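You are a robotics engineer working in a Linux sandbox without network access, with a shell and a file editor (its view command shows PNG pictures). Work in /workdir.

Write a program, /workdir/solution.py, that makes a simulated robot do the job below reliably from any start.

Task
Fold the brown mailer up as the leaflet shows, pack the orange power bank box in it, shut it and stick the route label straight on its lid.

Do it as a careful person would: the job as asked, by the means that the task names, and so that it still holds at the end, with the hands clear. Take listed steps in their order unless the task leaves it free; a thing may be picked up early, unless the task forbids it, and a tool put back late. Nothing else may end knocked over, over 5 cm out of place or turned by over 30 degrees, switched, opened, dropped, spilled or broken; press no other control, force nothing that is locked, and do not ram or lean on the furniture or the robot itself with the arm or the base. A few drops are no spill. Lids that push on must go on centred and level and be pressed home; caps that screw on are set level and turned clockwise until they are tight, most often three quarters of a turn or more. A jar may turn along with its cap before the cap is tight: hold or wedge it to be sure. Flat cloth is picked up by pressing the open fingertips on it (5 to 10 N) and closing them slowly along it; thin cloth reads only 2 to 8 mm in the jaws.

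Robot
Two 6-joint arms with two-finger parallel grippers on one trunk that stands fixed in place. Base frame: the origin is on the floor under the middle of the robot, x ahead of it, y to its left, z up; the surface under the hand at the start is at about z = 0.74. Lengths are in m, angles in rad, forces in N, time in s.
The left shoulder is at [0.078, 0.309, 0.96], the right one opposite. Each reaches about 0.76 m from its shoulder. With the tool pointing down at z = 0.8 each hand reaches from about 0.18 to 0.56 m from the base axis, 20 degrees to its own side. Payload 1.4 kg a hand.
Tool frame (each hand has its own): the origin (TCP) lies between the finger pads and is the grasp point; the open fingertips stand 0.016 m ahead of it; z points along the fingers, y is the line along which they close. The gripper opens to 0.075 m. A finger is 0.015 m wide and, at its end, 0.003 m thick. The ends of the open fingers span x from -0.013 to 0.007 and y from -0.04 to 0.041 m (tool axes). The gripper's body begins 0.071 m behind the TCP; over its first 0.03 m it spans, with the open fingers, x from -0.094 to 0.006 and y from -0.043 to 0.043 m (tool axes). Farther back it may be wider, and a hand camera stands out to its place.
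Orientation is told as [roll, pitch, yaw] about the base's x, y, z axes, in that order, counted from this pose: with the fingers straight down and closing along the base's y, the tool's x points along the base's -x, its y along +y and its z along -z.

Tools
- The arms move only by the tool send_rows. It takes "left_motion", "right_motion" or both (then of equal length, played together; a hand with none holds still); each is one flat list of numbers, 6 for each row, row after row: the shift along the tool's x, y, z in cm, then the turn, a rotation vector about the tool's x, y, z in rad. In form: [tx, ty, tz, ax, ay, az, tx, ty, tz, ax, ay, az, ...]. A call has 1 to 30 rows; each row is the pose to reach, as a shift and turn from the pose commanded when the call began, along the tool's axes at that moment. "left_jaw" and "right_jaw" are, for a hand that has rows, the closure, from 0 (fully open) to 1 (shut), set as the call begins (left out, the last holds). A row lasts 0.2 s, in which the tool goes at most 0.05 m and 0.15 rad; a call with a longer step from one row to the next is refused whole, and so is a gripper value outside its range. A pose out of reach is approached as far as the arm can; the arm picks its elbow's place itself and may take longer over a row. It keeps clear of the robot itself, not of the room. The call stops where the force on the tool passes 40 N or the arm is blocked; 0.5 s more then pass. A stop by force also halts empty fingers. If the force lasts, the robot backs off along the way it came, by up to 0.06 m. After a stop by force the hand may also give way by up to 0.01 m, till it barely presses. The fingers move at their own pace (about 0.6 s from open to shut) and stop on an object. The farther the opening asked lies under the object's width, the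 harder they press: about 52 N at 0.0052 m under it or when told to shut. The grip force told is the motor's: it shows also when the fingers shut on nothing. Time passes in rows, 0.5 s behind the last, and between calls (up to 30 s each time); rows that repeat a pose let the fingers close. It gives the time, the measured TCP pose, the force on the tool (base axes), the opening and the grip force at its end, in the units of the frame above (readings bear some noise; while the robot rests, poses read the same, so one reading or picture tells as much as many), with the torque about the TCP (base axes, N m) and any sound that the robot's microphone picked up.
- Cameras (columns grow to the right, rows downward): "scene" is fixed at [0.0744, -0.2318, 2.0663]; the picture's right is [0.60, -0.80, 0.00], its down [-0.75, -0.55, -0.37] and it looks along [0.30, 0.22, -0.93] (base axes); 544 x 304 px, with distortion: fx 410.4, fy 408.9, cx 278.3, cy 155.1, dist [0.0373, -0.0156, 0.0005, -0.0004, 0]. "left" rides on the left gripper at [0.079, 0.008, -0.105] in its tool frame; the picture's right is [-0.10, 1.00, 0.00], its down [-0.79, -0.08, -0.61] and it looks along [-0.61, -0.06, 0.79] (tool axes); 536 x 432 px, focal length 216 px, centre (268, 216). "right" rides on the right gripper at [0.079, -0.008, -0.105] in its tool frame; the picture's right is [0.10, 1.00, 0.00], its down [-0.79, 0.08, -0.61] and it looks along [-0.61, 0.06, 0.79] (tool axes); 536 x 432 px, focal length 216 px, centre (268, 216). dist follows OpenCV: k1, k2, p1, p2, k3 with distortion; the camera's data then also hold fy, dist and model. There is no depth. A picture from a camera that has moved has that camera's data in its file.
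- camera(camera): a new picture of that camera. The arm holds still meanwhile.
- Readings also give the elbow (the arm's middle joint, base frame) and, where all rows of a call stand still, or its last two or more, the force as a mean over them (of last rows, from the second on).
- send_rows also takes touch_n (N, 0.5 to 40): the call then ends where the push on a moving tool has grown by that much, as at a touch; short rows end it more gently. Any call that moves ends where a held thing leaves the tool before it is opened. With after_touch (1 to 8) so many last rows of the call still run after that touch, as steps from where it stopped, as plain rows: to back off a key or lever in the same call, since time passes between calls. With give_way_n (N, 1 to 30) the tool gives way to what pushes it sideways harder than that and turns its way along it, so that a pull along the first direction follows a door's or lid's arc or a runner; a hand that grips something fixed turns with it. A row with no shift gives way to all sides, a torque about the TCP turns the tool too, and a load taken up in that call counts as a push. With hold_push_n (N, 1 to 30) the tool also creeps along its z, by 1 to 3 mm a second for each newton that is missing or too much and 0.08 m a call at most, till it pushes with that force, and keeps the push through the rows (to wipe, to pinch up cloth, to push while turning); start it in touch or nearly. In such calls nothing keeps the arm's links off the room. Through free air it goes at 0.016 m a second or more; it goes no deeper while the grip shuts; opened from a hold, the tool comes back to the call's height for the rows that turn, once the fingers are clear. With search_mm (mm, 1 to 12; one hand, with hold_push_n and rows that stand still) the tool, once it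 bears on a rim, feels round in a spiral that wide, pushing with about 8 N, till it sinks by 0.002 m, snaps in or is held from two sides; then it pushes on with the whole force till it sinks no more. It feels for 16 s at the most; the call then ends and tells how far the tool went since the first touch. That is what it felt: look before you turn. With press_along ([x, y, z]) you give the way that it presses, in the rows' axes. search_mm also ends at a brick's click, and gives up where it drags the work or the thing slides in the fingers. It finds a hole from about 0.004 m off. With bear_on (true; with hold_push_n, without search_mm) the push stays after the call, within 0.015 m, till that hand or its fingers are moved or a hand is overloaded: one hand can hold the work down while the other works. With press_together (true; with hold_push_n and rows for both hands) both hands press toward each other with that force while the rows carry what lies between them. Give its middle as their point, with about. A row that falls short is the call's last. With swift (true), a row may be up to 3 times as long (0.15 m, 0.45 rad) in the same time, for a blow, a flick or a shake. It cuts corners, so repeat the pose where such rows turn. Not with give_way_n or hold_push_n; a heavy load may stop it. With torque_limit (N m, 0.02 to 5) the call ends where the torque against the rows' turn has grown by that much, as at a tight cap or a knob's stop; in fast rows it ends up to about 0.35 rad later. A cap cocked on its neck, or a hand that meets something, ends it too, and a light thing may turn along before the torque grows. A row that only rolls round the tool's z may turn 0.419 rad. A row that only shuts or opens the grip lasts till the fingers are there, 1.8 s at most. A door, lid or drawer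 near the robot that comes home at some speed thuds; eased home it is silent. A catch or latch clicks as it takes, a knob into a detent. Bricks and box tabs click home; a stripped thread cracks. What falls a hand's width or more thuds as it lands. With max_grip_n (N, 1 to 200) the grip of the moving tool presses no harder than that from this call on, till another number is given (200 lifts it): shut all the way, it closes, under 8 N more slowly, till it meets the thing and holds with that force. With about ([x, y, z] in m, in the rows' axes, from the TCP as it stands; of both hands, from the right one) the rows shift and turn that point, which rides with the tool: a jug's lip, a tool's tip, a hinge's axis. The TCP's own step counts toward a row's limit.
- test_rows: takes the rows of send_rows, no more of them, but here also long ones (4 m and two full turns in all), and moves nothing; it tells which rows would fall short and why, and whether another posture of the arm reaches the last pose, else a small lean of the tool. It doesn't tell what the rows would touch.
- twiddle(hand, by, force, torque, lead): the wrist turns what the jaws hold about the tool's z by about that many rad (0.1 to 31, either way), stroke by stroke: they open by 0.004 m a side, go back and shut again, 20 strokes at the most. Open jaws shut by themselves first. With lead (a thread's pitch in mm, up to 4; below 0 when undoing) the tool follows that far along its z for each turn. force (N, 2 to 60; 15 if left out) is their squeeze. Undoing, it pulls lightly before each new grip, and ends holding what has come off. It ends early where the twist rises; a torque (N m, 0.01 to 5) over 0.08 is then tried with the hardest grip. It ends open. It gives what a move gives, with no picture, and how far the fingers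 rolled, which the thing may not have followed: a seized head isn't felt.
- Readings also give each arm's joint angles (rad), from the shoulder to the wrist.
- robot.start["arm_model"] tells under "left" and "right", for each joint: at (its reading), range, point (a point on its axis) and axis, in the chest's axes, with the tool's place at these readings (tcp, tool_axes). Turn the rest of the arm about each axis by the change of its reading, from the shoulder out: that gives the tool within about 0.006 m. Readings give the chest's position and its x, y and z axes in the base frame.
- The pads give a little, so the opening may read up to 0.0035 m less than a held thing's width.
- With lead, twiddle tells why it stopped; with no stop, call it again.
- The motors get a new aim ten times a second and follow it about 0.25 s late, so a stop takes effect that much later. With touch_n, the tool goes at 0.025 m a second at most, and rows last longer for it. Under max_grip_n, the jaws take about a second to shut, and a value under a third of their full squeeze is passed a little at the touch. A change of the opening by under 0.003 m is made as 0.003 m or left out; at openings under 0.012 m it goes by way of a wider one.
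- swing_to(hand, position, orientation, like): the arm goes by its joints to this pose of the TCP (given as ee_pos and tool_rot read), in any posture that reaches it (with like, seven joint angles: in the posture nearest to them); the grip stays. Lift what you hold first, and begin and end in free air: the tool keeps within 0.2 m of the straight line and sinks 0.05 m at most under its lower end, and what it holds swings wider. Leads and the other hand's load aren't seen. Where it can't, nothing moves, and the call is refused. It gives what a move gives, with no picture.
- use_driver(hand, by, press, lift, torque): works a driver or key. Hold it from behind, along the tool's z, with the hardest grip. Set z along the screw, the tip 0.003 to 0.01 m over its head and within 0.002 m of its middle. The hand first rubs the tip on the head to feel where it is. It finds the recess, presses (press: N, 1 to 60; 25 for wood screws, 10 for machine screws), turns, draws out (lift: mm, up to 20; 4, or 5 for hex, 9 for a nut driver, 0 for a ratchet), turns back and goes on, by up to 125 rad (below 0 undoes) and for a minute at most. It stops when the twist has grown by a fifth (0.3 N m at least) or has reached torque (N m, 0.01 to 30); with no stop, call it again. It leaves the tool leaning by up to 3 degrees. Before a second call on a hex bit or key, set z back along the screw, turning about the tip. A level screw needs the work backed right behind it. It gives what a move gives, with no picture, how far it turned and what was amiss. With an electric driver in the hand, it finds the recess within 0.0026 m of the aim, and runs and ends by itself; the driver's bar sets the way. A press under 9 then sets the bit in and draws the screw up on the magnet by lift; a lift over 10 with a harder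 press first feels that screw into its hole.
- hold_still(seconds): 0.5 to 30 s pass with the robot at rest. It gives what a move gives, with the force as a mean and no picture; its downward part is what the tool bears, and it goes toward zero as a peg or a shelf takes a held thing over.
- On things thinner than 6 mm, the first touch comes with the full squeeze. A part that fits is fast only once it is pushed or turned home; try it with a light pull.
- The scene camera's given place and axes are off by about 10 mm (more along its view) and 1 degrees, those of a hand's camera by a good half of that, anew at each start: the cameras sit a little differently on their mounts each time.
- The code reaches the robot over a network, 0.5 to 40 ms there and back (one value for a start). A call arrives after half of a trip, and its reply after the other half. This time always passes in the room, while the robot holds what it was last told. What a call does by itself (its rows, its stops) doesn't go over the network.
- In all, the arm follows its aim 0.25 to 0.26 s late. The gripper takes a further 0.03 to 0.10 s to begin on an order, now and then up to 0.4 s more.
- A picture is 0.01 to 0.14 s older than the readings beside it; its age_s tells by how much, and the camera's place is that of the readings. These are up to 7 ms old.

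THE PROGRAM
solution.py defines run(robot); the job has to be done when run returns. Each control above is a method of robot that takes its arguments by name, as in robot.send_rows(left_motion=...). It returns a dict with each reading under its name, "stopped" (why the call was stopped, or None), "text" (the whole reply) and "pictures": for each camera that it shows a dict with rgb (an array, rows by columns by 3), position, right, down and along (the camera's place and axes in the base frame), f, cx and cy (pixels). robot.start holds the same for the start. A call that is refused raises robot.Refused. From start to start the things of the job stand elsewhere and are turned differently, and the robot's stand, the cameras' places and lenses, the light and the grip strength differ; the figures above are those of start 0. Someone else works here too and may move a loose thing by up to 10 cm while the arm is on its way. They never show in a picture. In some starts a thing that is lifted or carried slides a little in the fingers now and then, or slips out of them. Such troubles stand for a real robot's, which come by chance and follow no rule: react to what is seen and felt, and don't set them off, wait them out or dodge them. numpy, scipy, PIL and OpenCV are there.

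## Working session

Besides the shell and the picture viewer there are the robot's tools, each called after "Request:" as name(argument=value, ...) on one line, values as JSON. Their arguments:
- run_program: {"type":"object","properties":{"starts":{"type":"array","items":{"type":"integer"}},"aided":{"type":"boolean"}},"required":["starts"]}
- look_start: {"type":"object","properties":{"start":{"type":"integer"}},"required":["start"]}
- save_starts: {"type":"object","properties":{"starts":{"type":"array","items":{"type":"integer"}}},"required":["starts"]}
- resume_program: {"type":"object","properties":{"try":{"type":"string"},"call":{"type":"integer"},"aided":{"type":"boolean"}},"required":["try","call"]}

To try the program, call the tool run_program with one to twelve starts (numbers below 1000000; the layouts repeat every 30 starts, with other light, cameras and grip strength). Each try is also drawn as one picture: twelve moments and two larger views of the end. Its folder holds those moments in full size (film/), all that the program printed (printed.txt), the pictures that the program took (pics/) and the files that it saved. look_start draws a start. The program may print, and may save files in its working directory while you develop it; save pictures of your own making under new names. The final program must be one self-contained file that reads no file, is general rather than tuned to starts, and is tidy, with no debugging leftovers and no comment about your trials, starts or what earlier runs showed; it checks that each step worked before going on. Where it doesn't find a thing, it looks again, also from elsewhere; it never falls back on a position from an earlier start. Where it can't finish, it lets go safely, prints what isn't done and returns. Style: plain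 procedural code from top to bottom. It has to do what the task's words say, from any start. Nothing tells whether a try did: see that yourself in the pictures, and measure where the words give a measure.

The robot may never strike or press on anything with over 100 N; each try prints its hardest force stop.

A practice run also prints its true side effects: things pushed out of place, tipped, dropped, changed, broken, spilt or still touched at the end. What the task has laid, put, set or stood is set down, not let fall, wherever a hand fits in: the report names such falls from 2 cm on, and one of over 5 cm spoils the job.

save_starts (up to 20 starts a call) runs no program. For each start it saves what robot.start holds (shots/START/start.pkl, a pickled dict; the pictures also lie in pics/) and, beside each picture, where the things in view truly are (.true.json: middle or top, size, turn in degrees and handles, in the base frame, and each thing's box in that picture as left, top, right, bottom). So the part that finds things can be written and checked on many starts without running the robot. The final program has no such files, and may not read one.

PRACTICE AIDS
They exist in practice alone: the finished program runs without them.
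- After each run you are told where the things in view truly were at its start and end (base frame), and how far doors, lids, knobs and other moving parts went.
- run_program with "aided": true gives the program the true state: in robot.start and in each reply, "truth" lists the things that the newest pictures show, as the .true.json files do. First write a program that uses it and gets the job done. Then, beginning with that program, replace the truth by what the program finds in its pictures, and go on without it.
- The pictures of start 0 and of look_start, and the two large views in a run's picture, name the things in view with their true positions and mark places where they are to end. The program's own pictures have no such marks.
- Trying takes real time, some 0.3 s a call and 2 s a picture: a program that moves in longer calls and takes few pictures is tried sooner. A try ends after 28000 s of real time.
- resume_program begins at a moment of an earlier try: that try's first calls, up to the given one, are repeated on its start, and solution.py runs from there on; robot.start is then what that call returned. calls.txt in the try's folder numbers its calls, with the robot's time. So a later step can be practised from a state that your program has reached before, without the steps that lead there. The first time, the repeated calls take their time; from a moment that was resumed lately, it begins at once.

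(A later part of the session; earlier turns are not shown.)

```bash
cd /workdir; cat src/a_geometry.py src/b_arm.py src/c_motion.py
```

```text
"""Fold the mailer, pack the power bank in it, shut it and stick the label on its lid.

Lengths are in mm and forces in N. Joint angles are in rad, all other angles in degrees.
"""
import functools
import itertools
import re
from types import SimpleNamespace

import cv2
import numpy as np
from scipy.ndimage import map_coordinates
from scipy.optimize import least_squares
from scipy.sparse import csr_matrix
from scipy.sparse.csgraph import dijkstra
from scipy.spatial.transform import Rotation

HANDS = ('left', 'right')
OTHER = {'left': 'right', 'right': 'left'}
TABLE = 740.0
X, Y, Z = np.eye(3)

# What the program knows about the robot and the room; run() fills it in.
S = SimpleNamespace()


class Failed(Exception):
    """A step did not work."""


# ---------------------------------------------------------------- geometry

def cos(degrees):
    return np.cos(np.radians(degrees))


def sin(degrees):
    return np.sin(np.radians(degrees))


def tan(degrees):
    return np.tan(np.radians(degrees))


def unit(v):
    return np.asarray(v, float) / np.linalg.norm(v, axis=-1, keepdims=True)


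def wrap(degrees, period=360):
    return (degrees + period / 2) % period - period / 2


def from_rotvec(v):
    return Rotation.from_rotvec(v).as_matrix()


def to_rotvec(R):
    return Rotation.from_matrix(R).as_rotvec()


def spin(axis, radians):
    """Rotation matrices about a unit axis, for one angle or many."""
    K = np.array([[0, -axis[2], axis[1]], [axis[2], 0, -axis[0]], [-axis[1], axis[0], 0]])
    a = np.asarray(radians, float)[..., None, None]
    return np.eye(3) + np.sin(a) * K + (1 - np.cos(a)) * (K @ K)


def turn(axis, degrees):
    return spin(axis, np.radians(degrees))


def pose(p, R=np.eye(3)):
    p = np.asarray(p, float)
    T = np.zeros(np.broadcast_shapes(p.shape[:-1], R.shape[:-2]) + (4, 4))
    T[..., :3, :3], T[..., :3, 3], T[..., 3, 3] = R, p, 1
    return T


def on_table(x, y, yaw):
    return pose(np.stack(np.broadcast_arrays(x, y, TABLE), -1), turn(Z, yaw))


def yaw_of(T):
    return np.degrees(np.arctan2(T[1, 0], T[0, 0]))


def inverse(T):
    return np.linalg.inv(T)


def apply(T, points):
    return np.asarray(points, float) @ np.swapaxes(T[..., :3, :3], -1, -2) + (
        T[..., None, :3, 3] if np.ndim(points) > 1 else T[..., :3, 3])


def rotated(R, v):
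    return (R @ v[..., None])[..., 0]


def nudged(T, twist):
    """T shifted and turned about its own origin, along the base axes."""
    return pose(T[:3, 3] + twist[:3], from_rotvec(twist[3:]) @ T[:3, :3])


def difference(A, B):
    """The twist that nudges B into A."""
    return np.r_[A[:3, 3] - B[:3, 3], to_rotvec(A[:3, :3] @ B[:3, :3].T)]


def pointing(fingers, camera_side, roll=0):
    """Tool axes from the way the fingers point and the side that the camera is on, before a roll."""
    z = unit(fingers)
    y = unit(np.cross(z, camera_side))
    y = y * cos(roll) + np.cross(z, y) * sin(roll)
    return np.stack(np.broadcast_arrays(np.cross(y, z), y, z), -1)


def mix(a, b, share):
    return a + (b - a) * share


# ---------------------------------------------------------------- the mailer's shape
# Mailer frame: origin under the middle of its base, x to its right, y toward the lid.
# A name ending in + or - is the panel on the +x or -x side.

CARD = 3.0


def both_sides(half):
    return half + [(-x, y) for x, y in reversed(half) if x]


def list_panels():
    """Each panel: its parent, a point on its crease, the way it points when flat, its outline."""
    panels = {
        'base': (None, (0, 0), (0, 1), both_sides([(88.2, -51.5), (88.2, 51.5)])),
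        'front': ('base', (0, -51.5), (0, -1),
                  both_sides([(0, -100.5), (7.5, -103.5), (11, -111.2), (85, -111.2), (85, -51.5)])),
        'back': ('base', (0, 51.5), (0, 1), both_sides([(85, 51.5), (85, 110.5)])),
        'lid': ('back', (0, 110.5), (0, 1), both_sides([(76.8, 110.5), (76.8, 210.2)])),
        'tuck': ('lid', (0, 210.2), (0, 1),
                 both_sides([(72.3, 210.2), (72.3, 243), (69.5, 253), (61.5, 261), (50, 264.3)])),
    }
    ear = [(85, 54.8), (128, 54.8), (132.3, 59), (132.3, 93.5), (107.5, 108), (85, 108.8)]
    for mark, s in (('+', 1), ('-', -1)):
        for name, parent, crease, outline in (
                ('front ear', 'front', (85, -81.8), [(x, -y) for x, y in reversed(ear)]),
                ('back ear', 'back', (85, 81.8), ear),
                ('outer', 'base', (88.2, 0), [(88.2, -53.3), (147.2, -53.3), (147.2, 53.3), (88.2, 53.3)]),
                ('top', 'outer' + mark, (147.2, 0), [(147.2, -49.3), (154, -49.3), (154, 49.3), (147.2, 49.3)]),
                ('inner', 'top' + mark, (154, 0), [(154, -49), (210.8, -46.3), (210.8, -10), (213.8, -8),
                                                   (213.8, 8), (210.8, 10), (210.8, 46.3), (154, 49)]),
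                ('wing', 'lid', (76.8, 171), [(76.8, 112.5), (85, 114.5), (94.5, 118.8), (103, 124.8), (112, 134),
                                              (120, 145), (126.7, 156), (126.7, 186.5), (76.8, 204.2)])):
            panels[name + mark] = (parent, (s * crease[0], crease[1]), (s, 0), [(s * x, y) for x, y in outline[::s]])
    return panels


PANELS = list_panels()
NAMES = list(PANELS)
CREASE = {name: np.array([*panel[1], CARD / 2]) for name, panel in PANELS.items()}
OUTWARD = {name: np.array([*panel[2], 0.0]) for name, panel in PANELS.items()}
CREASE_FRAME = {name: pose(CREASE[name], np.array([out, np.cross(Z, out), Z]).T) for name, out in OUTWARD.items()}
OUTLINE = {name: np.array([(x, y, CARD / 2) for x, y in panel[3]]) for name, panel in PANELS.items()}
MIDDLE = {name: pose((points.min(0) + points.max(0)) / 2) for name, points in OUTLINE.items()}
HALF = {name: (np.ptp(points, axis=0) + CARD * Z) / 2 for name, points in OUTLINE.items()}
FLAT = {name: 0.0 for name in NAMES[1:]}
SIGN = {'+': 1, '-': -1}
OPPOSITE = {'+': '-', '-': '+'}


def mailer(box, folds):
    """The mailer at a pose with its creases at some angles, and each panel's way from the flat blank to its place."""
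    poses = {'base': box}
    for name in NAMES[1:]:
        poses[name] = poses[PANELS[name][0]] @ hinge(name, folds[name])
    return SimpleNamespace(box=box, folds=folds, poses=poses)


@functools.lru_cache(2000)
def hinge(name, degrees):
    R = turn(np.cross(OUTWARD[name], Z), degrees)
    return pose(CREASE[name] - R @ CREASE[name], R)


def folded(m, folds):
    return mailer(m.box, {**m.folds, **folds})


def moved(m, box):
    return mailer(box, m.folds)


def crease_frame(m, name):
    """At a panel's crease: x along the panel when flat, y along the crease, z the way it folds."""
    return m.poses[PANELS[name][0]] @ CREASE_FRAME[name]


def blocks_of(m, *kinds):
    """Thin blocks, each a pose and half sizes, for all panels or those of some kinds."""
    return [(m.poses[name] @ MIDDLE[name], HALF[name]) for name in NAMES if not kinds or name.rstrip('+-') in kinds]


def corners_of(m):
    return np.vstack([apply(m.poses[name], OUTLINE[name]) for name in NAMES])


# ---------------------------------------------------------------- the arms

SIDE = {'left': -1, 'right': 1}
FOOT = {hand: pose([60, -300 * SIDE[hand], 960]) for hand in HANDS}
JOINTS = [0, 1, 3, 4, 5, 6]
LOW = np.array([-2.58, -1.53, 0.04, -1.53, 0.04, -2.05])
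HIGH = np.array([3.01, 2.05, 2.85, 1.53, 3.10, 2.05])
LINKS = np.array([(20, 0, 0), (0, 0, 264), (-60, 0, 245), (0, 0, 74), (0, 0, 0), (44, 0, 166.3)])
STIFFNESS = np.array([80, 80, 80, 10, 10, 10]) * 1e3       # of the motors, N mm / rad
SAG = np.array([0, 1.3, 1.3, 10, 8, 10]) * 1e-6            # of the gears behind them, rad / (N mm)
BACKLASH = np.array([2, 1.5, 0.7, 1.3, 2.8, 1.7]) * 1e-3
FRICTION = np.array([9, 24, 18, 21, 20, 17]) * 1e-3        # how far a moving joint trails its aim
DOWN = np.diag([-1.0, 1.0, -1.0])
TIP = np.array([0, 0, 16.0])
OPEN = 75.0


def chain(hand, q):
    """The tool's pose, the joints' axes and a point on each, for one posture or many."""
    s, foot = SIDE[hand], S.arm[hand].foot
    q = np.asarray(q, float) - [0, 0, 0, 0, np.pi / 2, 0]
    R, p = foot[:3, :3], np.broadcast_to(foot[:3, 3], q.shape[:-1] + (3,))
    axes, points = [], []
    for j, axis in enumerate((s * Z, Y, Y, Y, s * X, s * Z)):
        R = R @ spin(axis, q[..., j])
        axes.append(R @ axis)
        points.append(p)
        p = p + R @ LINKS[j]
    return pose(p, R), np.stack(axes, -2), np.stack(points, -2)


def forward(hand, q):
    return chain(hand, q)[0]


def posture(hand, T):
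    """Joint angles for tool poses; NaN where the arm is too short."""
    s, T = SIDE[hand], inverse(S.arm[hand].foot) @ T
    wrist = T[..., :3, 3] - T[..., :3, :3] @ LINKS[5]
    yaw = np.arctan2(wrist[..., 1], wrist[..., 0])
    R = spin(Z, -yaw) @ T[..., :3, :3]
    pitch = np.arctan2(R[..., 0, 2], R[..., 2, 2]) % (2 * np.pi)
    out = np.hypot(wrist[..., 0], wrist[..., 1]) - LINKS[0, 0] - LINKS[3, 2] * np.sin(pitch)
    up = wrist[..., 2] - LINKS[3, 2] * np.cos(pitch)
    upper, fore = np.linalg.norm(LINKS[1:3], axis=1)
    with np.errstate(invalid='ignore'):
        bend = np.arccos((out ** 2 + up ** 2 - upper ** 2 - fore ** 2) / (2 * upper * fore))
    shoulder = np.arctan2(out, up) - np.arctan2(fore * np.sin(bend), upper + fore * np.cos(bend))
    elbow = bend + np.arctan2(-LINKS[2, 0], LINKS[2, 2])
    return np.stack([s * yaw, shoulder, elbow, pitch - shoulder - elbow,
                     np.pi / 2 - s * np.arcsin(np.clip(R[..., 1, 2], -1, 1)),
                     s * np.arctan2(R[..., 1, 0], R[..., 1, 1])], -1)


def told_pose(hand, q):
    """The pose that the robot reports, or must be told, for motor angles."""
    return FOOT[hand] @ inverse(S.arm[hand].foot) @ forward(hand, q)


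def motor_angles(hand, told):
    return posture(hand, S.arm[hand].foot @ inverse(FOOT[hand]) @ told)


def joint_margin(q):
    """How far postures keep from the joints' ends, in rad; below 0 if out of reach."""
    return np.nan_to_num(np.minimum(q - LOW, HIGH - q), nan=-1).min(-1)


def load_torques(axes, points, place, force):
    return (axes * np.cross(place[..., None, :] - points, np.asarray(force, float)[..., None, :])).sum(-1)


def weight_torques(hand, q):
    T, axes, points = chain(hand, q)
    total = 0
    for weight, last_joint, place in ((11.8, 1, (points[..., 1, :] + points[..., 2, :]) / 2),
                                      (9.8, 2, (points[..., 2, :] + points[..., 3, :]) / 2),
                                      (4.9, 4, points[..., 4, :]), (7.8, 5, apply(T, [-35, 0, -100]))):
        total = total + load_torques(axes, points, place, -weight * Z) * (np.arange(6) <= last_joint)
    return total


def misreading(hand, q):
    """True joint angles less the motors' readings."""
    return S.arm[hand].zero + S.arm[hand].sag * weight_torques(hand, q)


def tool_pose(hand):
    """Where the tool truly is."""
    arm = S.arm[hand]
    lag = arm.aim + arm.lead - arm.read
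    strain = np.sign(lag) * BACKLASH + SAG * STIFFNESS * (lag - np.clip(lag, -arm.friction, arm.friction))
    return forward(hand, arm.read + misreading(hand, arm.read) - strain)


# ---------------------------------------------------------------- keeping clear

FINGER_BALLS = np.array([(0, 2, 11, 5.5), (-2, 3, -4, 8), (-14, 3, -6, 7), (-3, 5, -24, 11), (-26, 5, -24, 11),
                         (-4, 10, -45, 13), (-30, 10, -45, 13), (-56, 10, -48, 12), (-85, 10, -57, 12)], float)
PALM_BALLS = np.array([(x, y, -80, 19) for x in (-12, -46, -80) for y in (-25, 0, 25)] + [
    (-44, 0, -112, 34), (-44, 0, -145, 34), (-44, 0, -172, 38), (79, 0, -105, 18), (45, 0, -118, 13),
    (15, 0, -115, 13)], float)

NO_LOAD = np.zeros((0, 4))

TRUNK = [(pose([0, 0, 600]), np.array([168, 480, 262])), (pose([-50, 0, 1000]), np.array([110, 130, 400])),
         (pose([60, 300, 900]), np.array([66, 66, 110])), (pose([60, -300, 900]), np.array([66, 66, 110]))]


def arm_balls(hand, q, gap):
    """Centres and radii of balls that cover fingers, palm, camera and arm. The two fingertips come first."""
    T, axes, points = chain(hand, q)
    fingers = [(x, s * (y + gap / 2), z, r) for x, y, z, r in FINGER_BALLS for s in (1, -1)]
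    balls = np.vstack([fingers, PALM_BALLS, S.arm[hand].load])
    elbow, wrist = points[..., 2:3, :], points[..., 3:4, :]
    forearm = elbow + (wrist - elbow) * np.linspace(0, 1, 6)[:, None]
    motor = points[..., 4:5, :] + SIDE[hand] * axes[..., 4:5, :] * np.array([[-70], [39]])
    return np.concatenate([apply(T, balls[:, :3]), motor, forearm], -2), np.r_[balls[:, 3], 40, 29, [38] * 6]


def balls_now(hand):
    return arm_balls(hand, S.arm[hand].q, S.arm[hand].gap)


def gap_to_blocks(balls, blocks):
    """For each posture, the least distance from the balls to any of the blocks."""
    centres, radii = balls
    if not blocks:
        return np.full(centres.shape[:-2], 1e3)
    poses, halves = (np.array(part) for part in zip(*blocks))
    axes = poses[:, :3, :3].transpose(1, 2, 0).reshape(3, -1)
    origins = np.einsum('bi,bij->jb', poses[:, :3, 3], poses[:, :3, :3])
    beyond = np.abs((centres @ axes).reshape(*centres.shape[:-1], 3, -1) - origins) - halves.T
    distance = np.sqrt((np.maximum(beyond, 0) ** 2).sum(-2)) + np.minimum(beyond.max(-2), 0)
    return (distance.min(-1) - radii).min(-1)


def gap_to_balls(balls, others):
    a, b = balls[0], np.swapaxes(others[0], -1, -2)
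    distance = np.sqrt(np.abs((a * a).sum(-1)[..., None] + (b * b).sum(-2)[..., None, :] - 2 * a @ b))
    return (distance - balls[1][:, None] - others[1]).min((-1, -2))


def gap_to_table(balls):
    return (balls[0][..., 2] - balls[1]).min(-1) - TABLE


def gap_to_trunk(balls):
    return gap_to_blocks(balls, TRUNK)


# ---------------------------------------------------------------- moving

def way(p, R, tip=TIP, push=(0, 0, 0)):
    """A waypoint: the tool's point `tip` lies at p, its axes are R, and it bears on things with `push`."""
    return SimpleNamespace(p=np.array(p, float), R=R, tip=np.array(tip, float), push=np.array(push, float))


def placed(frame, ways):
    """Waypoints given in a frame, in the base frame."""
    R = frame[..., :3, :3]
    return [way(frame[..., :3, 3] + rotated(R, w.p), R @ w.R, w.tip, rotated(R, w.push)) for w in ways]


def shifted(w, by=0, back=0):
    """A waypoint without its push, shifted, and drawn back along the fingers."""
    return way(w.p + by - back * w.R[..., 2], w.R, w.tip)


def way_now(hand):
    T = forward(hand, S.arm[hand].q)
    return way(apply(T, TIP), T[:3, :3])


def pose_of(w):
    return pose(w.p - rotated(w.R, w.tip), w.R)


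def take_readings(reply):
    for hand in HANDS:
        arm = S.arm[hand]
        R = Rotation.from_euler('xyz', reply[hand + '_tool_rot']).as_matrix() @ DOWN
        arm.read = motor_angles(hand, pose(np.array(reply[hand + '_ee_pos']) * 1e3, R))
        if not np.abs(arm.read - np.array(reply[hand + '_joint angles'])[JOINTS]).max() < 0.004:
            arm.read = np.array(reply[hand + '_joint angles'])[JOINTS]
        arm.gap, arm.squeeze = reply[hand + '_finger_gap'] * 1e3, reply[hand + '_finger_force']
    S.clicks += 'click' in reply['text']


def restart_from_readings(hand, command=None):
    """Plan on from where the arm is; `command` is the pose that it was last told, if not that same one."""
    arm = S.arm[hand]
    arm.command = told_pose(hand, arm.read) if command is None else command
    arm.aim, arm.lead = arm.read, np.nan_to_num(motor_angles(hand, arm.command) - arm.read)
    arm.q, arm.push, arm.extra = arm.read + misreading(hand, arm.read), np.zeros(3), 0


def send(aims, jaws=None, **options):
    """Run the motors through lists of aims, leading each joint by the lag that its friction causes."""
    poses, sources = {hand: [S.arm[hand].command] for hand in aims}, []
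    for k in range(len(next(iter(aims.values())))):
        steps = {}
        for hand in aims:
            arm, change = S.arm[hand], aims[hand][k] - S.arm[hand].aim
            arm.lead = np.where(np.abs(change) > 3e-4, np.sign(change) * (arm.friction + BACKLASH), arm.lead)
            arm.aim = aims[hand][k]
            steps[hand] = difference(told_pose(hand, np.clip(arm.aim + arm.lead, LOW, HIGH)), poses[hand][-1])
        rows = 1 + int(max(max(np.linalg.norm(d[:3]) / 48, np.linalg.norm(d[3:]) / 0.145) for d in steps.values()))
        sources += [k] * rows
        for hand, step in steps.items():
            poses[hand] += [nudged(poses[hand][-1], step * (i + 1) / rows) for i in range(rows)]
    for first in range(0, len(sources), 30):
        call = dict(options)
        for hand in aims:
            batch = inverse(S.arm[hand].command) @ np.array(poses[hand][1:][first:first + 30])
            S.arm[hand].command = poses[hand][1:][first:first + 30][-1]
            call[hand + '_motion'] = np.c_[batch[:, :3, 3] / 10, to_rotvec(batch[:, :3, :3])].ravel().tolist()
            if hand in (jaws or {}):
                call[hand + '_jaw'] = float(1 - jaws[hand] / OPEN)
        reply = S.robot.send_rows(**call)
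        take_readings(reply)
        if reply['stopped'] or 'out of reach' in reply['text']:
            halted = [hand for hand in HANDS if hand in aims or f'({hand} hand)' in (reply['stopped'] or '')]
            for hand in halted:
                S.arm[hand].command, S.arm[hand].lost = told_pose(hand, S.arm[hand].read), True
            cut = re.search(r'row (\d+).*held thing left', reply['stopped'] or '')
            if cut and not any(S.arm[hand].busy and f'({hand} hand)' in reply['stopped'] for hand in HANDS):
                return send({hand: aims[hand][sources[first + int(cut[1]) - 1]:] for hand in aims}, jaws, **options)
            for hand in halted:
                restart_from_readings(hand)
            raise Failed(reply['stopped'] or 'the arm fell short of a pose')


def motor_aims(hand, q, tip=TIP, push=(0, 0, 0)):
    """What the motors must read for the arm to take postures and push there."""
    T, axes, points = chain(hand, q)
    return q - misreading(hand, q) + load_torques(axes, points, apply(T, tip), push) * (1 / STIFFNESS + SAG)


def move(ways, speed=100, jaws=None, insist=False, **options):
    """Move one or both hands in straight lines through lists of waypoints; speed is in mm a second.

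    With `insist`, the hands go on making up for what drive() has found them to lack.
    """
    for hand in ways:
        S.arm[hand].extra = S.arm[hand].extra * insist
    aims = {hand: [] for hand in ways}
    state = {hand: (S.arm[hand].q, S.arm[hand].push) for hand in ways}
    for i in range(max(map(len, ways.values()))):
        legs, rows = {}, 1
        for hand in ways:
            w, (q, push) = ways[hand][min(i, len(ways[hand]) - 1)], state[hand]
            begin = forward(hand, q) @ pose(w.tip)
            step = difference(pose(w.p, w.R), begin)
            legs[hand] = (w, begin, step, push)
            rows = max(rows, np.linalg.norm(step[:3]) / (0.2 * speed), np.linalg.norm(step[3:]) / 0.08,
                       np.linalg.norm(w.push - push) / 4)
        shares = np.linspace(0, 1, int(np.ceil(rows - 1e-3)) + 1)[1:]
        for hand, (w, begin, step, push) in legs.items():
            q = posture(hand, np.array([nudged(begin, step * t) for t in shares]) @ pose(-w.tip))
            if joint_margin(q).min() < -0.03:
                raise Failed(f'the {hand} hand cannot reach {np.round(w.p)}')
            aims[hand] += list(motor_aims(hand, q, w.tip, push + (w.push - push) * shares[:, None]) + S.arm[hand].extra)
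            state[hand] = (q[-1], w.push)
    for hand in ways:
        S.arm[hand].q, S.arm[hand].push = state[hand]
    send(aims, jaws, **options)


def drive(ways, most=20, speed=60):
    """Go through waypoints against a springy load, making up after each for what an arm lacks, by `most` mm at most."""
    for step in zip(*ways.values()):
        move({hand: [w] for hand, w in zip(ways, step)}, speed, insist=True)
        for hand, w in zip(ways, step):
            arm = S.arm[hand]
            extra = arm.extra + 0.8 * (arm.q - posture(hand, tool_pose(hand)))
            arm.extra = extra * min(1, most / max(np.linalg.norm(apply(forward(hand, arm.q + extra), w.tip) - w.p), 1))


def set_jaws(hand, gap, force=None):
    options = {} if force is None else {'max_grip_n': force}
    send({hand: [S.arm[hand].aim]}, {hand: gap}, **options)


def wait(seconds):
    take_readings(S.robot.hold_still(seconds=seconds))


def settle(hand, tolerance=1.0):
    """In free air, take out what the arm still lacks to its aim."""
    arm = S.arm[hand]
    for _ in range(3):
        lacking = arm.aim - arm.read
        if np.linalg.norm(apply(forward(hand, arm.aim), TIP) - apply(forward(hand, arm.read), TIP)) < tolerance:
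            return
        onward = lacking * arm.lead > 0
        back = np.where(np.abs(lacking) > 0.003, lacking - (arm.lead + lacking), arm.lead)
        arm.lead = np.where(onward, arm.lead + lacking, back)
        send({hand: [arm.aim]})


def clearance(hand, q, gap, blocks):
    """How far postures keep from the table, the trunk, the other arm and the blocks."""
    balls = arm_balls(hand, q, gap)
    return np.minimum.reduce([gap_to_table(balls), gap_to_trunk(balls) - 10, gap_to_blocks(balls, blocks),
                              gap_to_balls(balls, balls_now(OTHER[hand])) - 8])


def joint_path(hand, corners, per_row=1):
    """Postures along straight lines in joint space, so many to a row."""
    path = []
    for a, b in zip(corners, corners[1:]):
        probe = forward(hand, np.linspace(a, b, 9))
        length = np.linalg.norm(np.diff(probe[:, :3, 3], axis=0), axis=1).sum()
        rows = int(max(length / 38, np.linalg.norm(b - a) / 0.13)) + 1
        path += list(np.linspace(a, b, rows * per_row + 1)[1:])


def stopovers(hand, begin, goal, count):
    """Random postures above and behind those on the direct way between two."""
    random = np.random.default_rng(0)
    T = forward(hand, begin + (goal - begin) * np.clip(random.uniform(-1, 2, (count, 1)), 0, 1))
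    fingers, spread = T[:, :3, 2], random.uniform(0.1, 1, (count, 1))
    shift = spread * (Z * random.uniform(0, 300, (count, 1)) + random.normal(0, 50, (count, 3)))
    tilt = spread * (np.cross(Z, fingers) * random.random((count, 1)) + random.normal(0, 0.25, (count, 3)))
    q = posture(hand, pose(T[:, :3, 3] + shift - fingers * random.uniform(0, 90, (count, 1)), from_rotvec(tilt) @ T[:, :3, :3]))
    return q[joint_margin(q) > 0.05]


def free_path(hand, goal, gap, blocks):
    """A short path in joint space that keeps 25 mm clear, or near its two ends as far as they do."""
    ends = np.array([S.arm[hand].q, goal])
    room, places = clearance(hand, ends, gap, blocks), forward(hand, ends)[:, :3, 3]

    def is_free(q, gain):
        away = np.linalg.norm(forward(hand, q)[:, None, :3, 3] - places, axis=-1)
        return clearance(hand, q, gap, blocks) >= np.minimum(25, (room - 2 + gain * away).min(1))

    for count, gain in ((100, 0.1), (200, 0.03), (400, 0)):
        nodes = stopovers(hand, *ends, count)
        nodes = np.vstack([ends, nodes[is_free(nodes, 2 * gain)]])
        cost = np.linalg.norm(nodes[:, None] - nodes, axis=-1) ** 1.2 + 0.4
        checked = set()
        for _ in range(400):
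            lengths, toward = dijkstra(cost, indices=1, return_predecessors=True)
            if lengths[0] > 100:
                break
            route = [0]
            while route[-1] != 1:
                route.append(toward[route[-1]])
            for leg in set(zip(route, route[1:])) - checked:
                if is_free(joint_path(hand, nodes[list(leg)], 3), gain).all():
                    checked.add(leg)
                else:
                    cost[leg] = cost[leg[::-1]] = 1e3
            if checked >= set(zip(route, route[1:])):
                return joint_path(hand, nodes[route])
    raise Failed(f'the {hand} hand has no free way')


def travel(hand, goal, gap=None):
    """Bring a hand through free air to a posture, and its jaws to an opening."""
    arm = S.arm[hand]
    if joint_margin(goal) < -0.03:
        raise Failed(f'the {hand} hand cannot reach its goal')
    path = free_path(hand, goal, max(arm.gap, gap or 0), obstacles() + blocks_of(S.mailer))
    arm.q, arm.push, arm.extra = goal, np.zeros(3), 0
    send({hand: list(motor_aims(hand, np.vstack([path, goal])))}, None if gap is None else {hand: gap})
    if arm.lost:
        command_anew(hand)


def command_anew(hand):
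    """After a call that was cut short, make sure of the commanded pose again by naming one."""
    T = told_pose(hand, S.arm[hand].aim)
    take_readings(S.robot.swing_to(hand=hand, position=(T[:3, 3] / 1e3).tolist(), orientation=Rotation.from_matrix(
        T[:3, :3] @ DOWN).as_euler('xyz').tolist(), like=np.insert(S.arm[hand].aim, 2, 0).tolist()))
    restart_from_readings(hand, T)
    S.arm[hand].lost = False


def parking(hand):
    return posture(hand, pose([200, -500 * SIDE[hand], 990], pointing(-Z, [-1, SIDE[hand] * 0.6, 0])))


def park(hand, gap=None):
    if np.abs(S.arm[hand].q - parking(hand)).max() > 0.15:
        travel(hand, parking(hand), gap)


def obstacles():
    return list(S.things.values())


# ---------------------------------------------------------------- planning

def ease(hand, ways, gap=0, blocks=(), other=None):
    """The room that a hand has along waypoints: in its joints, and to the trunk, things, blocks and the other arm.

    The fingertips may touch the table and the blocks. Waypoints may hold many variants; each gets its own number.
    """
    q = posture(hand, np.array(np.broadcast_arrays(*map(pose_of, ways))).reshape(len(ways), -1, 4, 4))
    aims = motor_aims(hand, q, TIP, np.array(np.broadcast_arrays(*[w.push for w in ways])).reshape(len(ways), -1, 3))
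    balls, told = arm_balls(hand, q, gap), arm_balls(hand, aims, gap)
    body = (balls[0][..., 6:, :], balls[1][6:])
    rooms = [150 * joint_margin(q), 150 * joint_margin(aims), 50 * (q[..., 2] - 0.55), gap_to_trunk(told) - 8,
             gap_to_table(body) + 8, gap_to_blocks(balls, obstacles()) - 5, gap_to_blocks(body, blocks) + 8]
    if other:
        rooms += [gap_to_balls(balls, other) - 8, gap_to_balls(told, other) - 8]
    room = np.nan_to_num(np.min(np.broadcast_arrays(*rooms), 0), nan=-150)
    return room.min(0) - 2 * np.log(np.exp((room.min(0) - room) / 10).mean(0))


def balls_at(hand, w, gap):
    return arm_balls(hand, posture(hand, pose_of(w)), gap)


def search(rooms, rounds=10, **options):
    """Pick the options that leave the most room. Each is a list of values, or a tuple: least, most liked and most.

    rooms(**options) gets a column of values for each option, and gives some rooms for each row; the least counts.
    """
    random = np.random.default_rng(0)
    smooth = np.array([isinstance(option, tuple) for option in options.values()])
    liked = np.array([(o[1] - o[0]) / (o[2] - o[0]) if isinstance(o, tuple) else 0 for o in options.values()])

    def values(shares):
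        return {name: mix(o[0], o[2], share) if isinstance(o, tuple) else np.array(o)[(share * len(o)).astype(int)]
                for (name, o), share in zip(options.items(), shares)}

    fresh, pool = random.random((120, len(options))), np.zeros((0, len(options) + 2))
    fresh[:16, smooth] = liked[smooth]
    for _ in range(rounds):
        room = np.min(np.broadcast_arrays(*rooms(**values(fresh.T[..., None])), fresh[:, 0] + 25), 0)
        merit = np.minimum(room, 25) - 6 * np.abs(fresh - liked)[:, smooth].sum(1)
        pool = np.vstack([pool, np.c_[merit, room, fresh]])
        pool = pool[np.argsort(-pool[:, 0])[:14]]
        if pool[0, 0] > 24:
            break
        a, b, c = pool[random.integers([[6], [14], [14]], size=(3, 40)), 2:]
        fresh = np.where(smooth, np.clip(a + 0.6 * (b - c) + random.normal(0, 0.04, a.shape), 0, 1), a)
    return SimpleNamespace(room=pool[0, 1], merit=pool[0, 0], options=values(pool[0, 2:]))


def best_hand(planner, m):
    """The hand for which planner(m, hand) gives the better plan, and that plan."""
    return max(((hand, planner(m, hand)) for hand in HANDS), key=lambda choice: choice[1].merit)


def agreed(plan):
    """A plan's options, if it leaves enough room."""
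    if plan.room < -6:
        raise Failed('there is no room for the hand')
    return plan.options
```

```bash
cd /workdir; cat src/d_vision.py src/e_room.py
```

```text
# ---------------------------------------------------------------- pictures

def lens_pose(picture):
    u, _, vt = np.linalg.svd(np.array([picture['right'], picture['down'], picture['along']]).T)
    return pose(np.array(picture['position']) * 1e3, u @ vt)


def view_of(picture, camera, T):
    return SimpleNamespace(camera=camera, T=T, guess=T, rgb=np.asarray(picture['rgb'], np.float32),
                           focal=np.array([picture['f'], picture.get('fy', picture['f'])]),
                           centre=np.array([picture['cx'], picture['cy']]) - 0.5,
                           dist=np.array(picture.get('dist', [0.0] * 5)))


def look(camera):
    """Take a picture; it comes with the best guess of where the camera was."""
    picture = S.robot.camera(camera=camera)['pictures'][camera]
    return view_of(picture, camera, S.scene if camera == 'scene' else tool_pose(camera) @ S.arm[camera].mount)


def project(view, points):
    """Pixels and depths of points."""
    local = (points - view.T[:3, 3]) @ view.T[:3, :3]
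    depth = np.maximum(local[..., 2], np.maximum(np.abs(local[..., :2]).max(-1) / 3, 1e-3))
    x, y = local[..., 0] / depth, local[..., 1] / depth
    if view.dist.any():
        k1, k2, p1, p2, k3 = view.dist
        r = np.minimum(x * x + y * y, 1)
        grow = 1 + r * (k1 + r * (k2 + r * k3))
        x, y = x * grow + 2 * p1 * x * y + p2 * (r + 2 * x * x), y * grow + p1 * (r + 2 * y * y) + 2 * p2 * x * y
    return np.stack([x, y], -1) * view.focal + view.centre, local[..., 2]


def pixel_size(view, frame):
    return np.linalg.norm(view.T[:3, 3] - frame[:3, 3]) / view.focal[0]


def sample(image, pixels):
    """Values at pixels, in between them too; 0 outside the picture."""
    where = [pixels[..., 1], pixels[..., 0]]
    if image.ndim == 2:
        return map_coordinates(image, where, order=1)
    return np.stack([map_coordinates(image[..., k], where, order=1) for k in range(image.shape[2])], -1)


def blurred(image, pixels):
    return cv2.GaussianBlur(image.astype(np.float32), (0, 0), pixels)


def is_card(rgb):
    r, g, b = np.moveaxis(rgb + 1, -1, 0)
    return (r > 1.08 * g) & (r < 1.68 * g) & (g > 1.33 * b) & (r > 40)


def is_table(rgb):
    r, g, b = np.moveaxis(rgb + 1, -1, 0)
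    return (g > 1.35 * r) & (b > 1.2 * r) & (b < 1.45 * g) & (g > 22)


def orangeness(rgb):
    return np.clip((rgb[..., 0] - 1.25 * rgb[..., 1] - 12) / 22, 0, 1)


def whiteness(rgb):
    return np.clip((rgb.min(-1) - 90) / 70, 0, 1)


def search_outline(view, frame, outline, inside, outside, stages):
    """Shift and turn a frame, level, till its outline best parts `inside` from `outside`; and how well, up to 1.

    outline(frame) gives points and their outward directions in the picture.
    Each stage is how far to shift and in what steps, then the same for the turn.
    """
    for reach, step, turns, turn_step in stages:
        blur = max(0.5, 0.4 * step / pixel_size(view, frame))
        within, without = blurred(inside, blur), blurred(outside, blur)
        shifts = np.arange(-reach, reach + step / 2, step)
        grid = np.stack(np.meshgrid(shifts, shifts, [0]), -1).reshape(-1, 1, 3)
        begin, best = frame, -1
        for yaw in np.arange(-turns, turns + turn_step / 2, turn_step):
            turned = nudged(begin, np.r_[0, 0, 0, Z * np.radians(yaw)])
            points, outward = outline(turned)
            pixels, margin = project(view, points + grid)[0], outward * (0.6 + 1.5 * blur)
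            scores = (sample(within, pixels - margin) * sample(without, pixels + margin)).sum(1) / max(len(points), 1)
            if scores.max() > best:
                best, frame = scores.max(), nudged(turned, np.r_[grid[scores.argmax(), 0], 0, 0, 0])
    return frame, best


def block_outline(view, T, half, count=60):
    corners = apply(T, np.array(list(itertools.product((-1, 1), repeat=3))) * half)
    ring = corners[cv2.convexHull(project(view, corners)[0].astype(np.float32), returnPoints=False).ravel()]
    sides = np.roll(ring, -1, 0) - ring
    ends = np.cumsum(np.linalg.norm(sides, axis=1))
    places = np.interp((np.arange(count) + 0.5) / count * ends[-1], np.r_[0, ends], np.arange(len(ring) + 1))
    side = places.astype(int)
    points = ring[side] + sides[side] * (places - side)[:, None]
    along = project(view, points + unit(sides[side]))[0] - project(view, points)[0]
    return points, unit(along + 1e-9)[:, ::-1] * [1, -1]


# ---------------------------------------------------------------- seeing the mailer

def list_edges():
    """Points along the panels' edges on the flat blank, their outward normals and their panels."""
    points, normals, owners = [], [], []
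    for index, outline in enumerate(OUTLINE.values()):
        for a, b in zip(outline, np.roll(outline, -1, 0)):
            length = np.linalg.norm(b - a)
            if length > 7.5:
                for t in np.linspace(3 / length, 1 - 3 / length, int(length / 4)):
                    points.append(a + (b - a) * t)
                    normals.append(np.cross(b - a, Z) / length)
                    owners.append(index)
    return np.array(points), np.array(normals), np.array(owners)


def draw_blank():
    """A map of the flat blank, a pixel a millimetre, that tells the panel at each place."""
    plan = np.full((560, 560), -1, np.int16)
    for index, outline in enumerate(OUTLINE.values()):
        cv2.fillPoly(plan, [np.round((outline[:, :2] + 279.5) * 16).astype(np.int32)], index, shift=4)
    return plan


def list_carriers():
    """carriers[i, j] tells whether the crease of panel j moves panel i."""
    carriers = np.eye(len(NAMES), dtype=bool)
    for i, name in enumerate(NAMES[1:], 1):
        carriers[i] |= carriers[NAMES.index(PANELS[name][0])]
    return carriers


EDGE_POINTS, EDGE_NORMALS, EDGE_OWNERS = list_edges()
PLAN = draw_blank()
CARRIERS = list_carriers()


def first_hits(poses, eye, points):
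    """Along rays from the eye through points: the first panel met (or -1), and how far away it is."""
    rays = unit(points - eye)
    local = inverse(poses)
    origins = local[:, :3, :3] @ eye + local[:, :3, 3]
    directions = rays @ np.swapaxes(local[:, :3, :3], 1, 2)
    reach = (CARD / 2 - origins[:, 2:]) / (directions[..., 2] + 1e-9)
    places = np.clip(origins[:, None, :2] + directions[..., :2] * reach[..., None] + 280, 0, 559).astype(int)
    reach[(PLAN[places[..., 1], places[..., 0]] != np.arange(len(poses))[:, None]) | (reach < 0)] = np.inf
    return np.where(np.isfinite(reach.min(0)), reach.argmin(0), -1), reach.min(0)


def visible_edges(view, m, chosen=slice(None)):
    """The edge points that a view shows: place, panel, pixel, outward direction, and if no panel is behind them."""
    poses, eye, owners = np.array(list(m.poses.values())), view.T[:3, 3], EDGE_OWNERS[chosen]
    R = poses[owners, :3, :3]
    points = np.einsum('nij,nj->ni', R, EDGE_POINTS[chosen]) + poses[owners, :3, 3]
    normals, faces = np.einsum('nij,nj->ni', R, EDGE_NORMALS[chosen]), R[:, :, 2]
    facing, tangents = ((eye - points) * faces).sum(1), np.cross(normals, faces)
    points = points - faces * (np.sign(facing * ((eye - points) * normals).sum(1)) * CARD / 2)[:, None]
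    across = unit(np.cross(tangents, points - eye))
    across *= np.sign((across * normals).sum(1))[:, None]
    pixels, depth = project(view, points)
    distance = np.linalg.norm(points - eye, axis=1)
    _, nearest = first_hits(poses, eye, points)
    behind, beyond = first_hits(poses, eye, points + across * np.maximum(4, 3 * depth / view.focal[0])[:, None])
    outward = unit(project(view, points + tangents)[0] - pixels + 1e-9)[:, ::-1] * [1, -1]
    outward *= np.sign((outward * (project(view, points + across)[0] - pixels)).sum(1))[:, None]
    size = np.array(view.rgb.shape[1::-1])
    keep = (depth > 30) & (nearest > distance - 8) & (pixels > 2).all(1) & (pixels < size - 3).all(1)
    keep &= (behind < 0) | (beyond > distance + 10)
    return SimpleNamespace(points=points[keep], owners=owners[keep], pixels=pixels[keep], outward=outward[keep],
                           clear=behind[keep] < 0)


def measure_edges(view, edges, reach):
    """How far outward of each edge point, in pixels, the card ends; and how much that can be trusted.

    An edge against the table counts fully. One against anything else counts a little, and only from close by.
    """
    offsets = np.arange(-reach - 3, reach + 3.01, 0.5)
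    colours = sample(view.rgb, edges.pixels[:, None] + edges.outward[:, None] * offsets[:, None])
    card, n = is_card(colours[:, :-12]), np.arange(len(colours))
    warmth, shade = colours[..., 0] - 0.8 * colours[..., 1], np.log(colours + 12)
    outer = (warmth[:, 4:-8] - warmth[:, 8:-4]) / 8
    inner = np.abs(shade[:, 4:-8] - shade[:, 8:-4]).mean(-1) / 0.1
    misses, trust = np.zeros(len(n)), np.zeros(len(n))
    for step, fitting, worth in ((inner, card & (reach < 5) & (view.camera != 'scene'), 0.1),
                                 (outer, card & is_table(colours[:, 12:]) & edges.clear[:, None], 1)):
        k = (step * fitting / (1 + (offsets[6:-6] / reach) ** 2))[:, 1:-1].argmax(1) + 1
        a, b, c = step[n, k - 1], step[n, k], step[n, k + 1]
        found = fitting[n, k] & (b > 1)
        misses[found] = (offsets[k + 6] + 0.25 * np.clip((a - c) / np.minimum(a - 2 * b + c, -1e-6), -2, 2))[found]
        trust[found] = worth
    return misses, trust


def edge_rates(view, edges, m):
    """How the edges move outward in the picture with the camera's twist, and with the mailer's twist and creases."""
    here = edges.points
    gradient = np.stack([((project(view, here + 0.1 * axis)[0] - edges.pixels) * edges.outward).sum(1) / 0.1
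                         for axis in (X, Y, Z)], -1)
    camera = -np.c_[gradient, np.cross(here - view.T[:3, 3], gradient)]
    whole = np.c_[gradient, np.cross(here - m.box[:3, 3], gradient)]
    creases = [np.cross(here - apply(T, CREASE[name]), gradient) @ T[:3, :3] @ np.cross(OUTWARD[name], Z)
               for name, T in m.poses.items()]
    return camera, np.c_[whole, (np.radians(creases).T * CARRIERS[edges.owners])[:, 1:]]


def spreads(mm, degrees):
    return np.maximum(np.r_[np.broadcast_to(mm, 3), np.radians(np.broadcast_to(degrees, 3))], 1e-5)


def varied(m, x):
    """The mailer with its pose and its creases changed by the numbers in x."""
    return mailer(nudged(m.box, x[:6]), {name: m.folds[name] + change for name, change in zip(NAMES[1:], x[6:])})


def fit_mailer(views, m, spread, camera_spreads, reaches, begin=0):
    """Fit the mailer's pose, its creases and the cameras' poses to the edges in some views.

    The spreads say how far each may be from what is given. The views' poses are changed in place.
    """
    shared, spread = len(spread), np.hstack([spread, *camera_spreads])
    x = np.hstack([np.zeros(shared) + begin] + [difference(view.T, view.guess) for view in views])
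    for reach in reaches:
        now, rates, misses, trusts = varied(m, x), [], [], []
        for i, view in enumerate(views):
            edges = visible_edges(view, now)
            miss, trust = measure_edges(view, edges, reach / 2 + 1 if view.camera == 'scene' else reach)
            rate = np.zeros((len(miss), len(x)))
            rate[:, shared + 6 * i:shared + 6 * i + 6], rate[:, :shared] = edge_rates(view, edges, now)
            rates.append(rate)
            misses.append(miss)
            trusts.append(trust)
        J, miss, trust, step = np.vstack(rates), np.concatenate(misses), np.concatenate(trusts), np.zeros(len(x))
        for scale in (reach / 2, reach / 3, reach / 5, reach / 6):
            weight = 0.5 * trust / (1 + ((miss - J @ step) / scale) ** 2) / max(1, reach / 4) ** 2
            information = (J.T * weight) @ J + np.diag(spread ** -2.0)
            step = np.linalg.solve(information, J.T @ (weight * miss) - x / spread ** 2)
        x += step
        for i, view in enumerate(views):
            view.T = nudged(view.guess, x[shared + 6 * i:shared + 6 * i + 6])
    good = np.abs(miss - J @ step)[trust == 1] < 0.8
    return SimpleNamespace(mailer=varied(m, x), changes=x[:shared], count=good.sum(), share=good.sum() / max(len(good), 1),
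                           covariance=np.linalg.inv(information))


def search_mailer(view, m, stages):
    """Where on the table a view shows the mailer, folded as it is given."""
    def outline(box):
        edges = visible_edges(view, moved(m, box), slice(None, None, 3))
        return edges.points[edges.clear], edges.outward[edges.clear]

    card = is_card(view.rgb)
    return search_outline(view, m.box, outline, card, is_table(view.rgb) + 0.3 * ~card, stages)


def silhouette(view, m, scale=1):
    """Where in a view, shrunk by a scale, the mailer would be."""
    pixels, depth = project(view, corners_of(m))
    pixels, first = np.round(((pixels + 0.5) / scale - 0.5) * 16).astype(np.int32), 0
    mask = np.zeros(np.array(view.rgb.shape[:2]) // scale, np.uint8)
    for outline in OUTLINE.values():
        own, first = slice(first, first + len(outline)), first + len(outline)
        if depth[own].min() > 5:
            cv2.fillPoly(mask, [pixels[own]], 1, shift=4)
    return mask


def shrunk(mask, pixels):
    return cv2.erode(mask.astype(np.uint8), np.ones((2 * pixels + 1,) * 2))


def cover(view, m):
    """How much more card than table, in square mm, a view shows where the mailer would be."""
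    return cv2.sumElems(view.evidence * silhouette(view, m, 2))[0]


def misfit(view, m):
    """The share of the mailer's place in a view that shows table."""
    inside = shrunk(silhouette(view, m), 1 + int(3 / pixel_size(view, m.box))) > 0
    table, card = is_table(view.rgb[inside]).sum(), is_card(view.rgb[inside]).sum()
    return table / (table + card + 100)


def edge_support(view, m, index):
    """The same for the edges that one crease moves, by how many of them the view shows."""
    edges = visible_edges(view, m, CARRIERS[EDGE_OWNERS, index])
    profile = sample(view.shade, edges.pixels[:, None] + edges.outward[:, None] * np.arange(-3, 4)[:, None])
    steps = np.abs(profile[:, 2:] - profile[:, :-2]).max(1)
    return 25 * ((np.minimum(steps / 0.2, 1) - 0.45) * is_card(sample(view.rgb, edges.pixels - 4 * edges.outward))).sum()


def mailer_spread(shift, turn_by, folds, slack=0.3):
    """How far the mailer, lying on the table, and its creases may be from what is expected."""
    return np.r_[spreads([shift, shift, 0.3], [0.2, 0.2, turn_by]), [folds.get(name, slack) for name in NAMES[1:]]]


def track_mailer(views, m, spread):
    """Find the mailer near where it is expected: first roughly, a number at a time, then by its edges."""
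    for view in views:
        evidence = shrunk(is_card(view.rgb), 1).astype(np.float32) - shrunk(is_table(view.rgb), 1)
        view.evidence = cv2.resize(evidence, np.array(evidence.shape[::-1]) // 2, interpolation=cv2.INTER_AREA)
        view.evidence *= (2 * min(pixel_size(view, m.box), 2.5)) ** 2
        view.shade = np.log(blurred(view.rgb[..., 0], 0.7) + 12)

    def scan(x, i, reach, count, close_views=()):
        def merit(x):
            now = varied(m, x)
            return (sum(cover(view, now) for view in views) - 60 * ((x / spread) ** 2).sum()
                    + sum(edge_support(view, now, i - 5) for view in close_views))
        return max((x + t * np.diag(spread)[i] for t in np.linspace(-reach, reach, count)), key=merit)

    x, loose = np.zeros(len(spread)), np.flatnonzero(spread > np.r_[spreads(2, 1), [4] * len(FLAT)])
    cameras = [spreads(1, 0.04) if view.camera == 'scene' else spreads(1.3, 0.3) for view in views]
    for reach, count in ((2.5, 11), (1.5, 9), (1, 9), (0.4, 5)):
        for i in loose:
            x = scan(x, i, reach, count)
    x = fit_mailer(views, m, spread, cameras, (12, 9, 6, 5), x).changes
    for i in loose[loose > 5]:
        x = scan(x, i, 3, 25, [view for view in views if view.camera != 'scene'])
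    return fit_mailer(views, m, spread, cameras, (4, 4, 3), x)


# ---------------------------------------------------------------- seeing the other things
# Label frame: origin in its middle, y from the end that stands out of the feeder to the other.
# Leaflet frame: origin in the middle of its foot, y toward its back.

BANK = np.array([55, 25, 15.0])
LABEL = np.array([30, 37, 0.0])
FEEDER = np.array([60, 59, 37.5])
FEEDER_AT = pose([0, 46, -37.5])
LEAFLET = np.array([210, 164, 8.0])
LEAFLET_AT = pose([0, 0, 0], turn(X, 56)) @ pose([0, 164, -8])
GRID = np.stack(np.meshgrid(np.arange(100, 1000, 4.0), np.arange(-700, 900, 4.0), [TABLE], indexing='ij'), -1)[:, :, 0]


def largest_part(mask):
    _, parts, stats, _ = cv2.connectedComponentsWithStats(mask.astype(np.uint8))
    return (parts == 1 + stats[1:, cv2.CC_STAT_AREA].argmax()) if len(stats) > 1 else mask


def find_table(view):
    """Where on the grid the table is."""
    bare = cv2.morphologyEx(is_table(sample(view.rgb, project(view, GRID)[0])).astype(np.uint8), cv2.MORPH_OPEN, np.ones((3, 3)))
    bare = largest_part(cv2.dilate(bare, np.ones((1, 61)))) & (bare > 0)
    if bare.sum() < 10000:
        return None
    low, high = np.percentile(GRID[bare], [0.3, 99.7], axis=0)
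    return ((GRID >= low) & (GRID <= high)).all(-1)


def within_table(points):
    """How far points lie inside the table's edges."""
    low, high = S.edges
    return np.minimum(points[..., :2] - low, high - points[..., :2]).min(-1)


def find_leaflet(view):
    def outline(frame):
        points, outward = block_outline(view, frame @ LEAFLET_AT @ pose(8 * Z), LEAFLET * [1, 1, 0], 100)
        low = points[:, 2] < TABLE + 90
        return points[low], outward[low]

    frame, score = search_outline(view, on_table(720, 80, -90), outline, whiteness(view.rgb) * ~is_card(view.rgb),
                                  is_table(view.rgb), [(300, 15, 24, 4), (16, 4, 4, 1)])
    return frame if score > 0.3 else None


def find_bank(view, near=None):
    """The pose of the power bank box where it lies flat: on the table, or about where it is expected.

    Under glare it is as pale as the card, so away from the mailer and the leaflet any warm colour counts.
    """
    taken = cv2.dilate(silhouette(view, S.mailer), np.ones((5, 5)))
    for T, half in [S.things[name] for name in ('leaflet', 'feeder') if name in S.things]:
        cv2.fillConvexPoly(taken, project(view, block_outline(view, T, half + 8)[0])[0].astype(np.int32), 1)
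    red, blue = view.rgb[..., 0], view.rgb[..., 2]
    warm = np.clip((red - 1.25 * blue - 20) / 25, 0, 1) * (taken == 0)
    orange = cv2.morphologyEx(np.maximum(orangeness(view.rgb), warm), cv2.MORPH_CLOSE, np.ones((3, 3)))
    if near is None:
        spot = cv2.boxFilter(sample(orange, project(view, GRID + 25 * Z)[0]) * shrunk(S.table, 5), -1, (21, 21))
        near, stages = pose(GRID.reshape(-1, 3)[spot.argmax()] + 15 * Z), [(42, 7, 90, 10)]
    else:
        stages = [(24, 4, 18, 6)]
    frame, score = search_outline(view, near, lambda T: block_outline(view, T, BANK), orange, 1 - orange,
                                  stages + [(6, 2, 8, 2), (2, 0.5, 2, 0.5)])
    return frame if score > 0.4 else None


def find_label(view, near, stages):
    """The label's pose, about where it is expected."""
    light = np.clip(view.rgb[..., 2] / max(np.percentile(sample(view.rgb[..., 2], project(
        view, apply(near, np.random.default_rng(0).uniform(-LABEL, LABEL, (200, 3))))[0]), 90), 120), 0, 1)
    white = np.clip((light - 0.5) / 0.35, 0, 1)
    frame, score = search_outline(view, near, lambda T: block_outline(view, T, LABEL), white, 1 - white, stages)
    return frame if score > 0.3 else None


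def find_feeder(view):
    """The pose of the label on its feeder."""
    white = whiteness(view.rgb) * ~is_card(view.rgb)
    dark = (view.rgb.max(-1) < 150) & ~is_table(view.rgb) & ~is_card(view.rgb)
    top = project(view, GRID + 75 * Z)[0]
    spot = np.minimum(cv2.boxFilter(sample(white, top), -1, (15, 15)), 1.5 * cv2.boxFilter(
        sample(dark.astype(np.float32), top), -1, (41, 41))) * cv2.erode(S.table.astype(np.uint8), np.ones((9, 9)))
    around = cv2.boxFilter(sample(is_table(view.rgb).astype(np.float32), top), -1, (71, 71))
    near = pose(GRID.reshape(-1, 3)[(spot * around ** 2).argmax()] + 75 * Z, turn(Z, -90))
    near, score = search_outline(view, near, lambda T: block_outline(view, T @ FEEDER_AT, FEEDER), dark,
                                 is_table(view.rgb), [(24, 6, 180, 6), (6, 2, 4, 2)])
    return find_label(view, near, [(21, 3, 9, 3), (3, 1, 3, 1)]) if score > 0.25 else None


def find_blank(view):
    box, score = search_mailer(view, mailer(on_table(420, 80, 0), FLAT), [(270, 15, 180, 6), (12, 4, 4, 1)])
    return box if score > 0.3 else None
```

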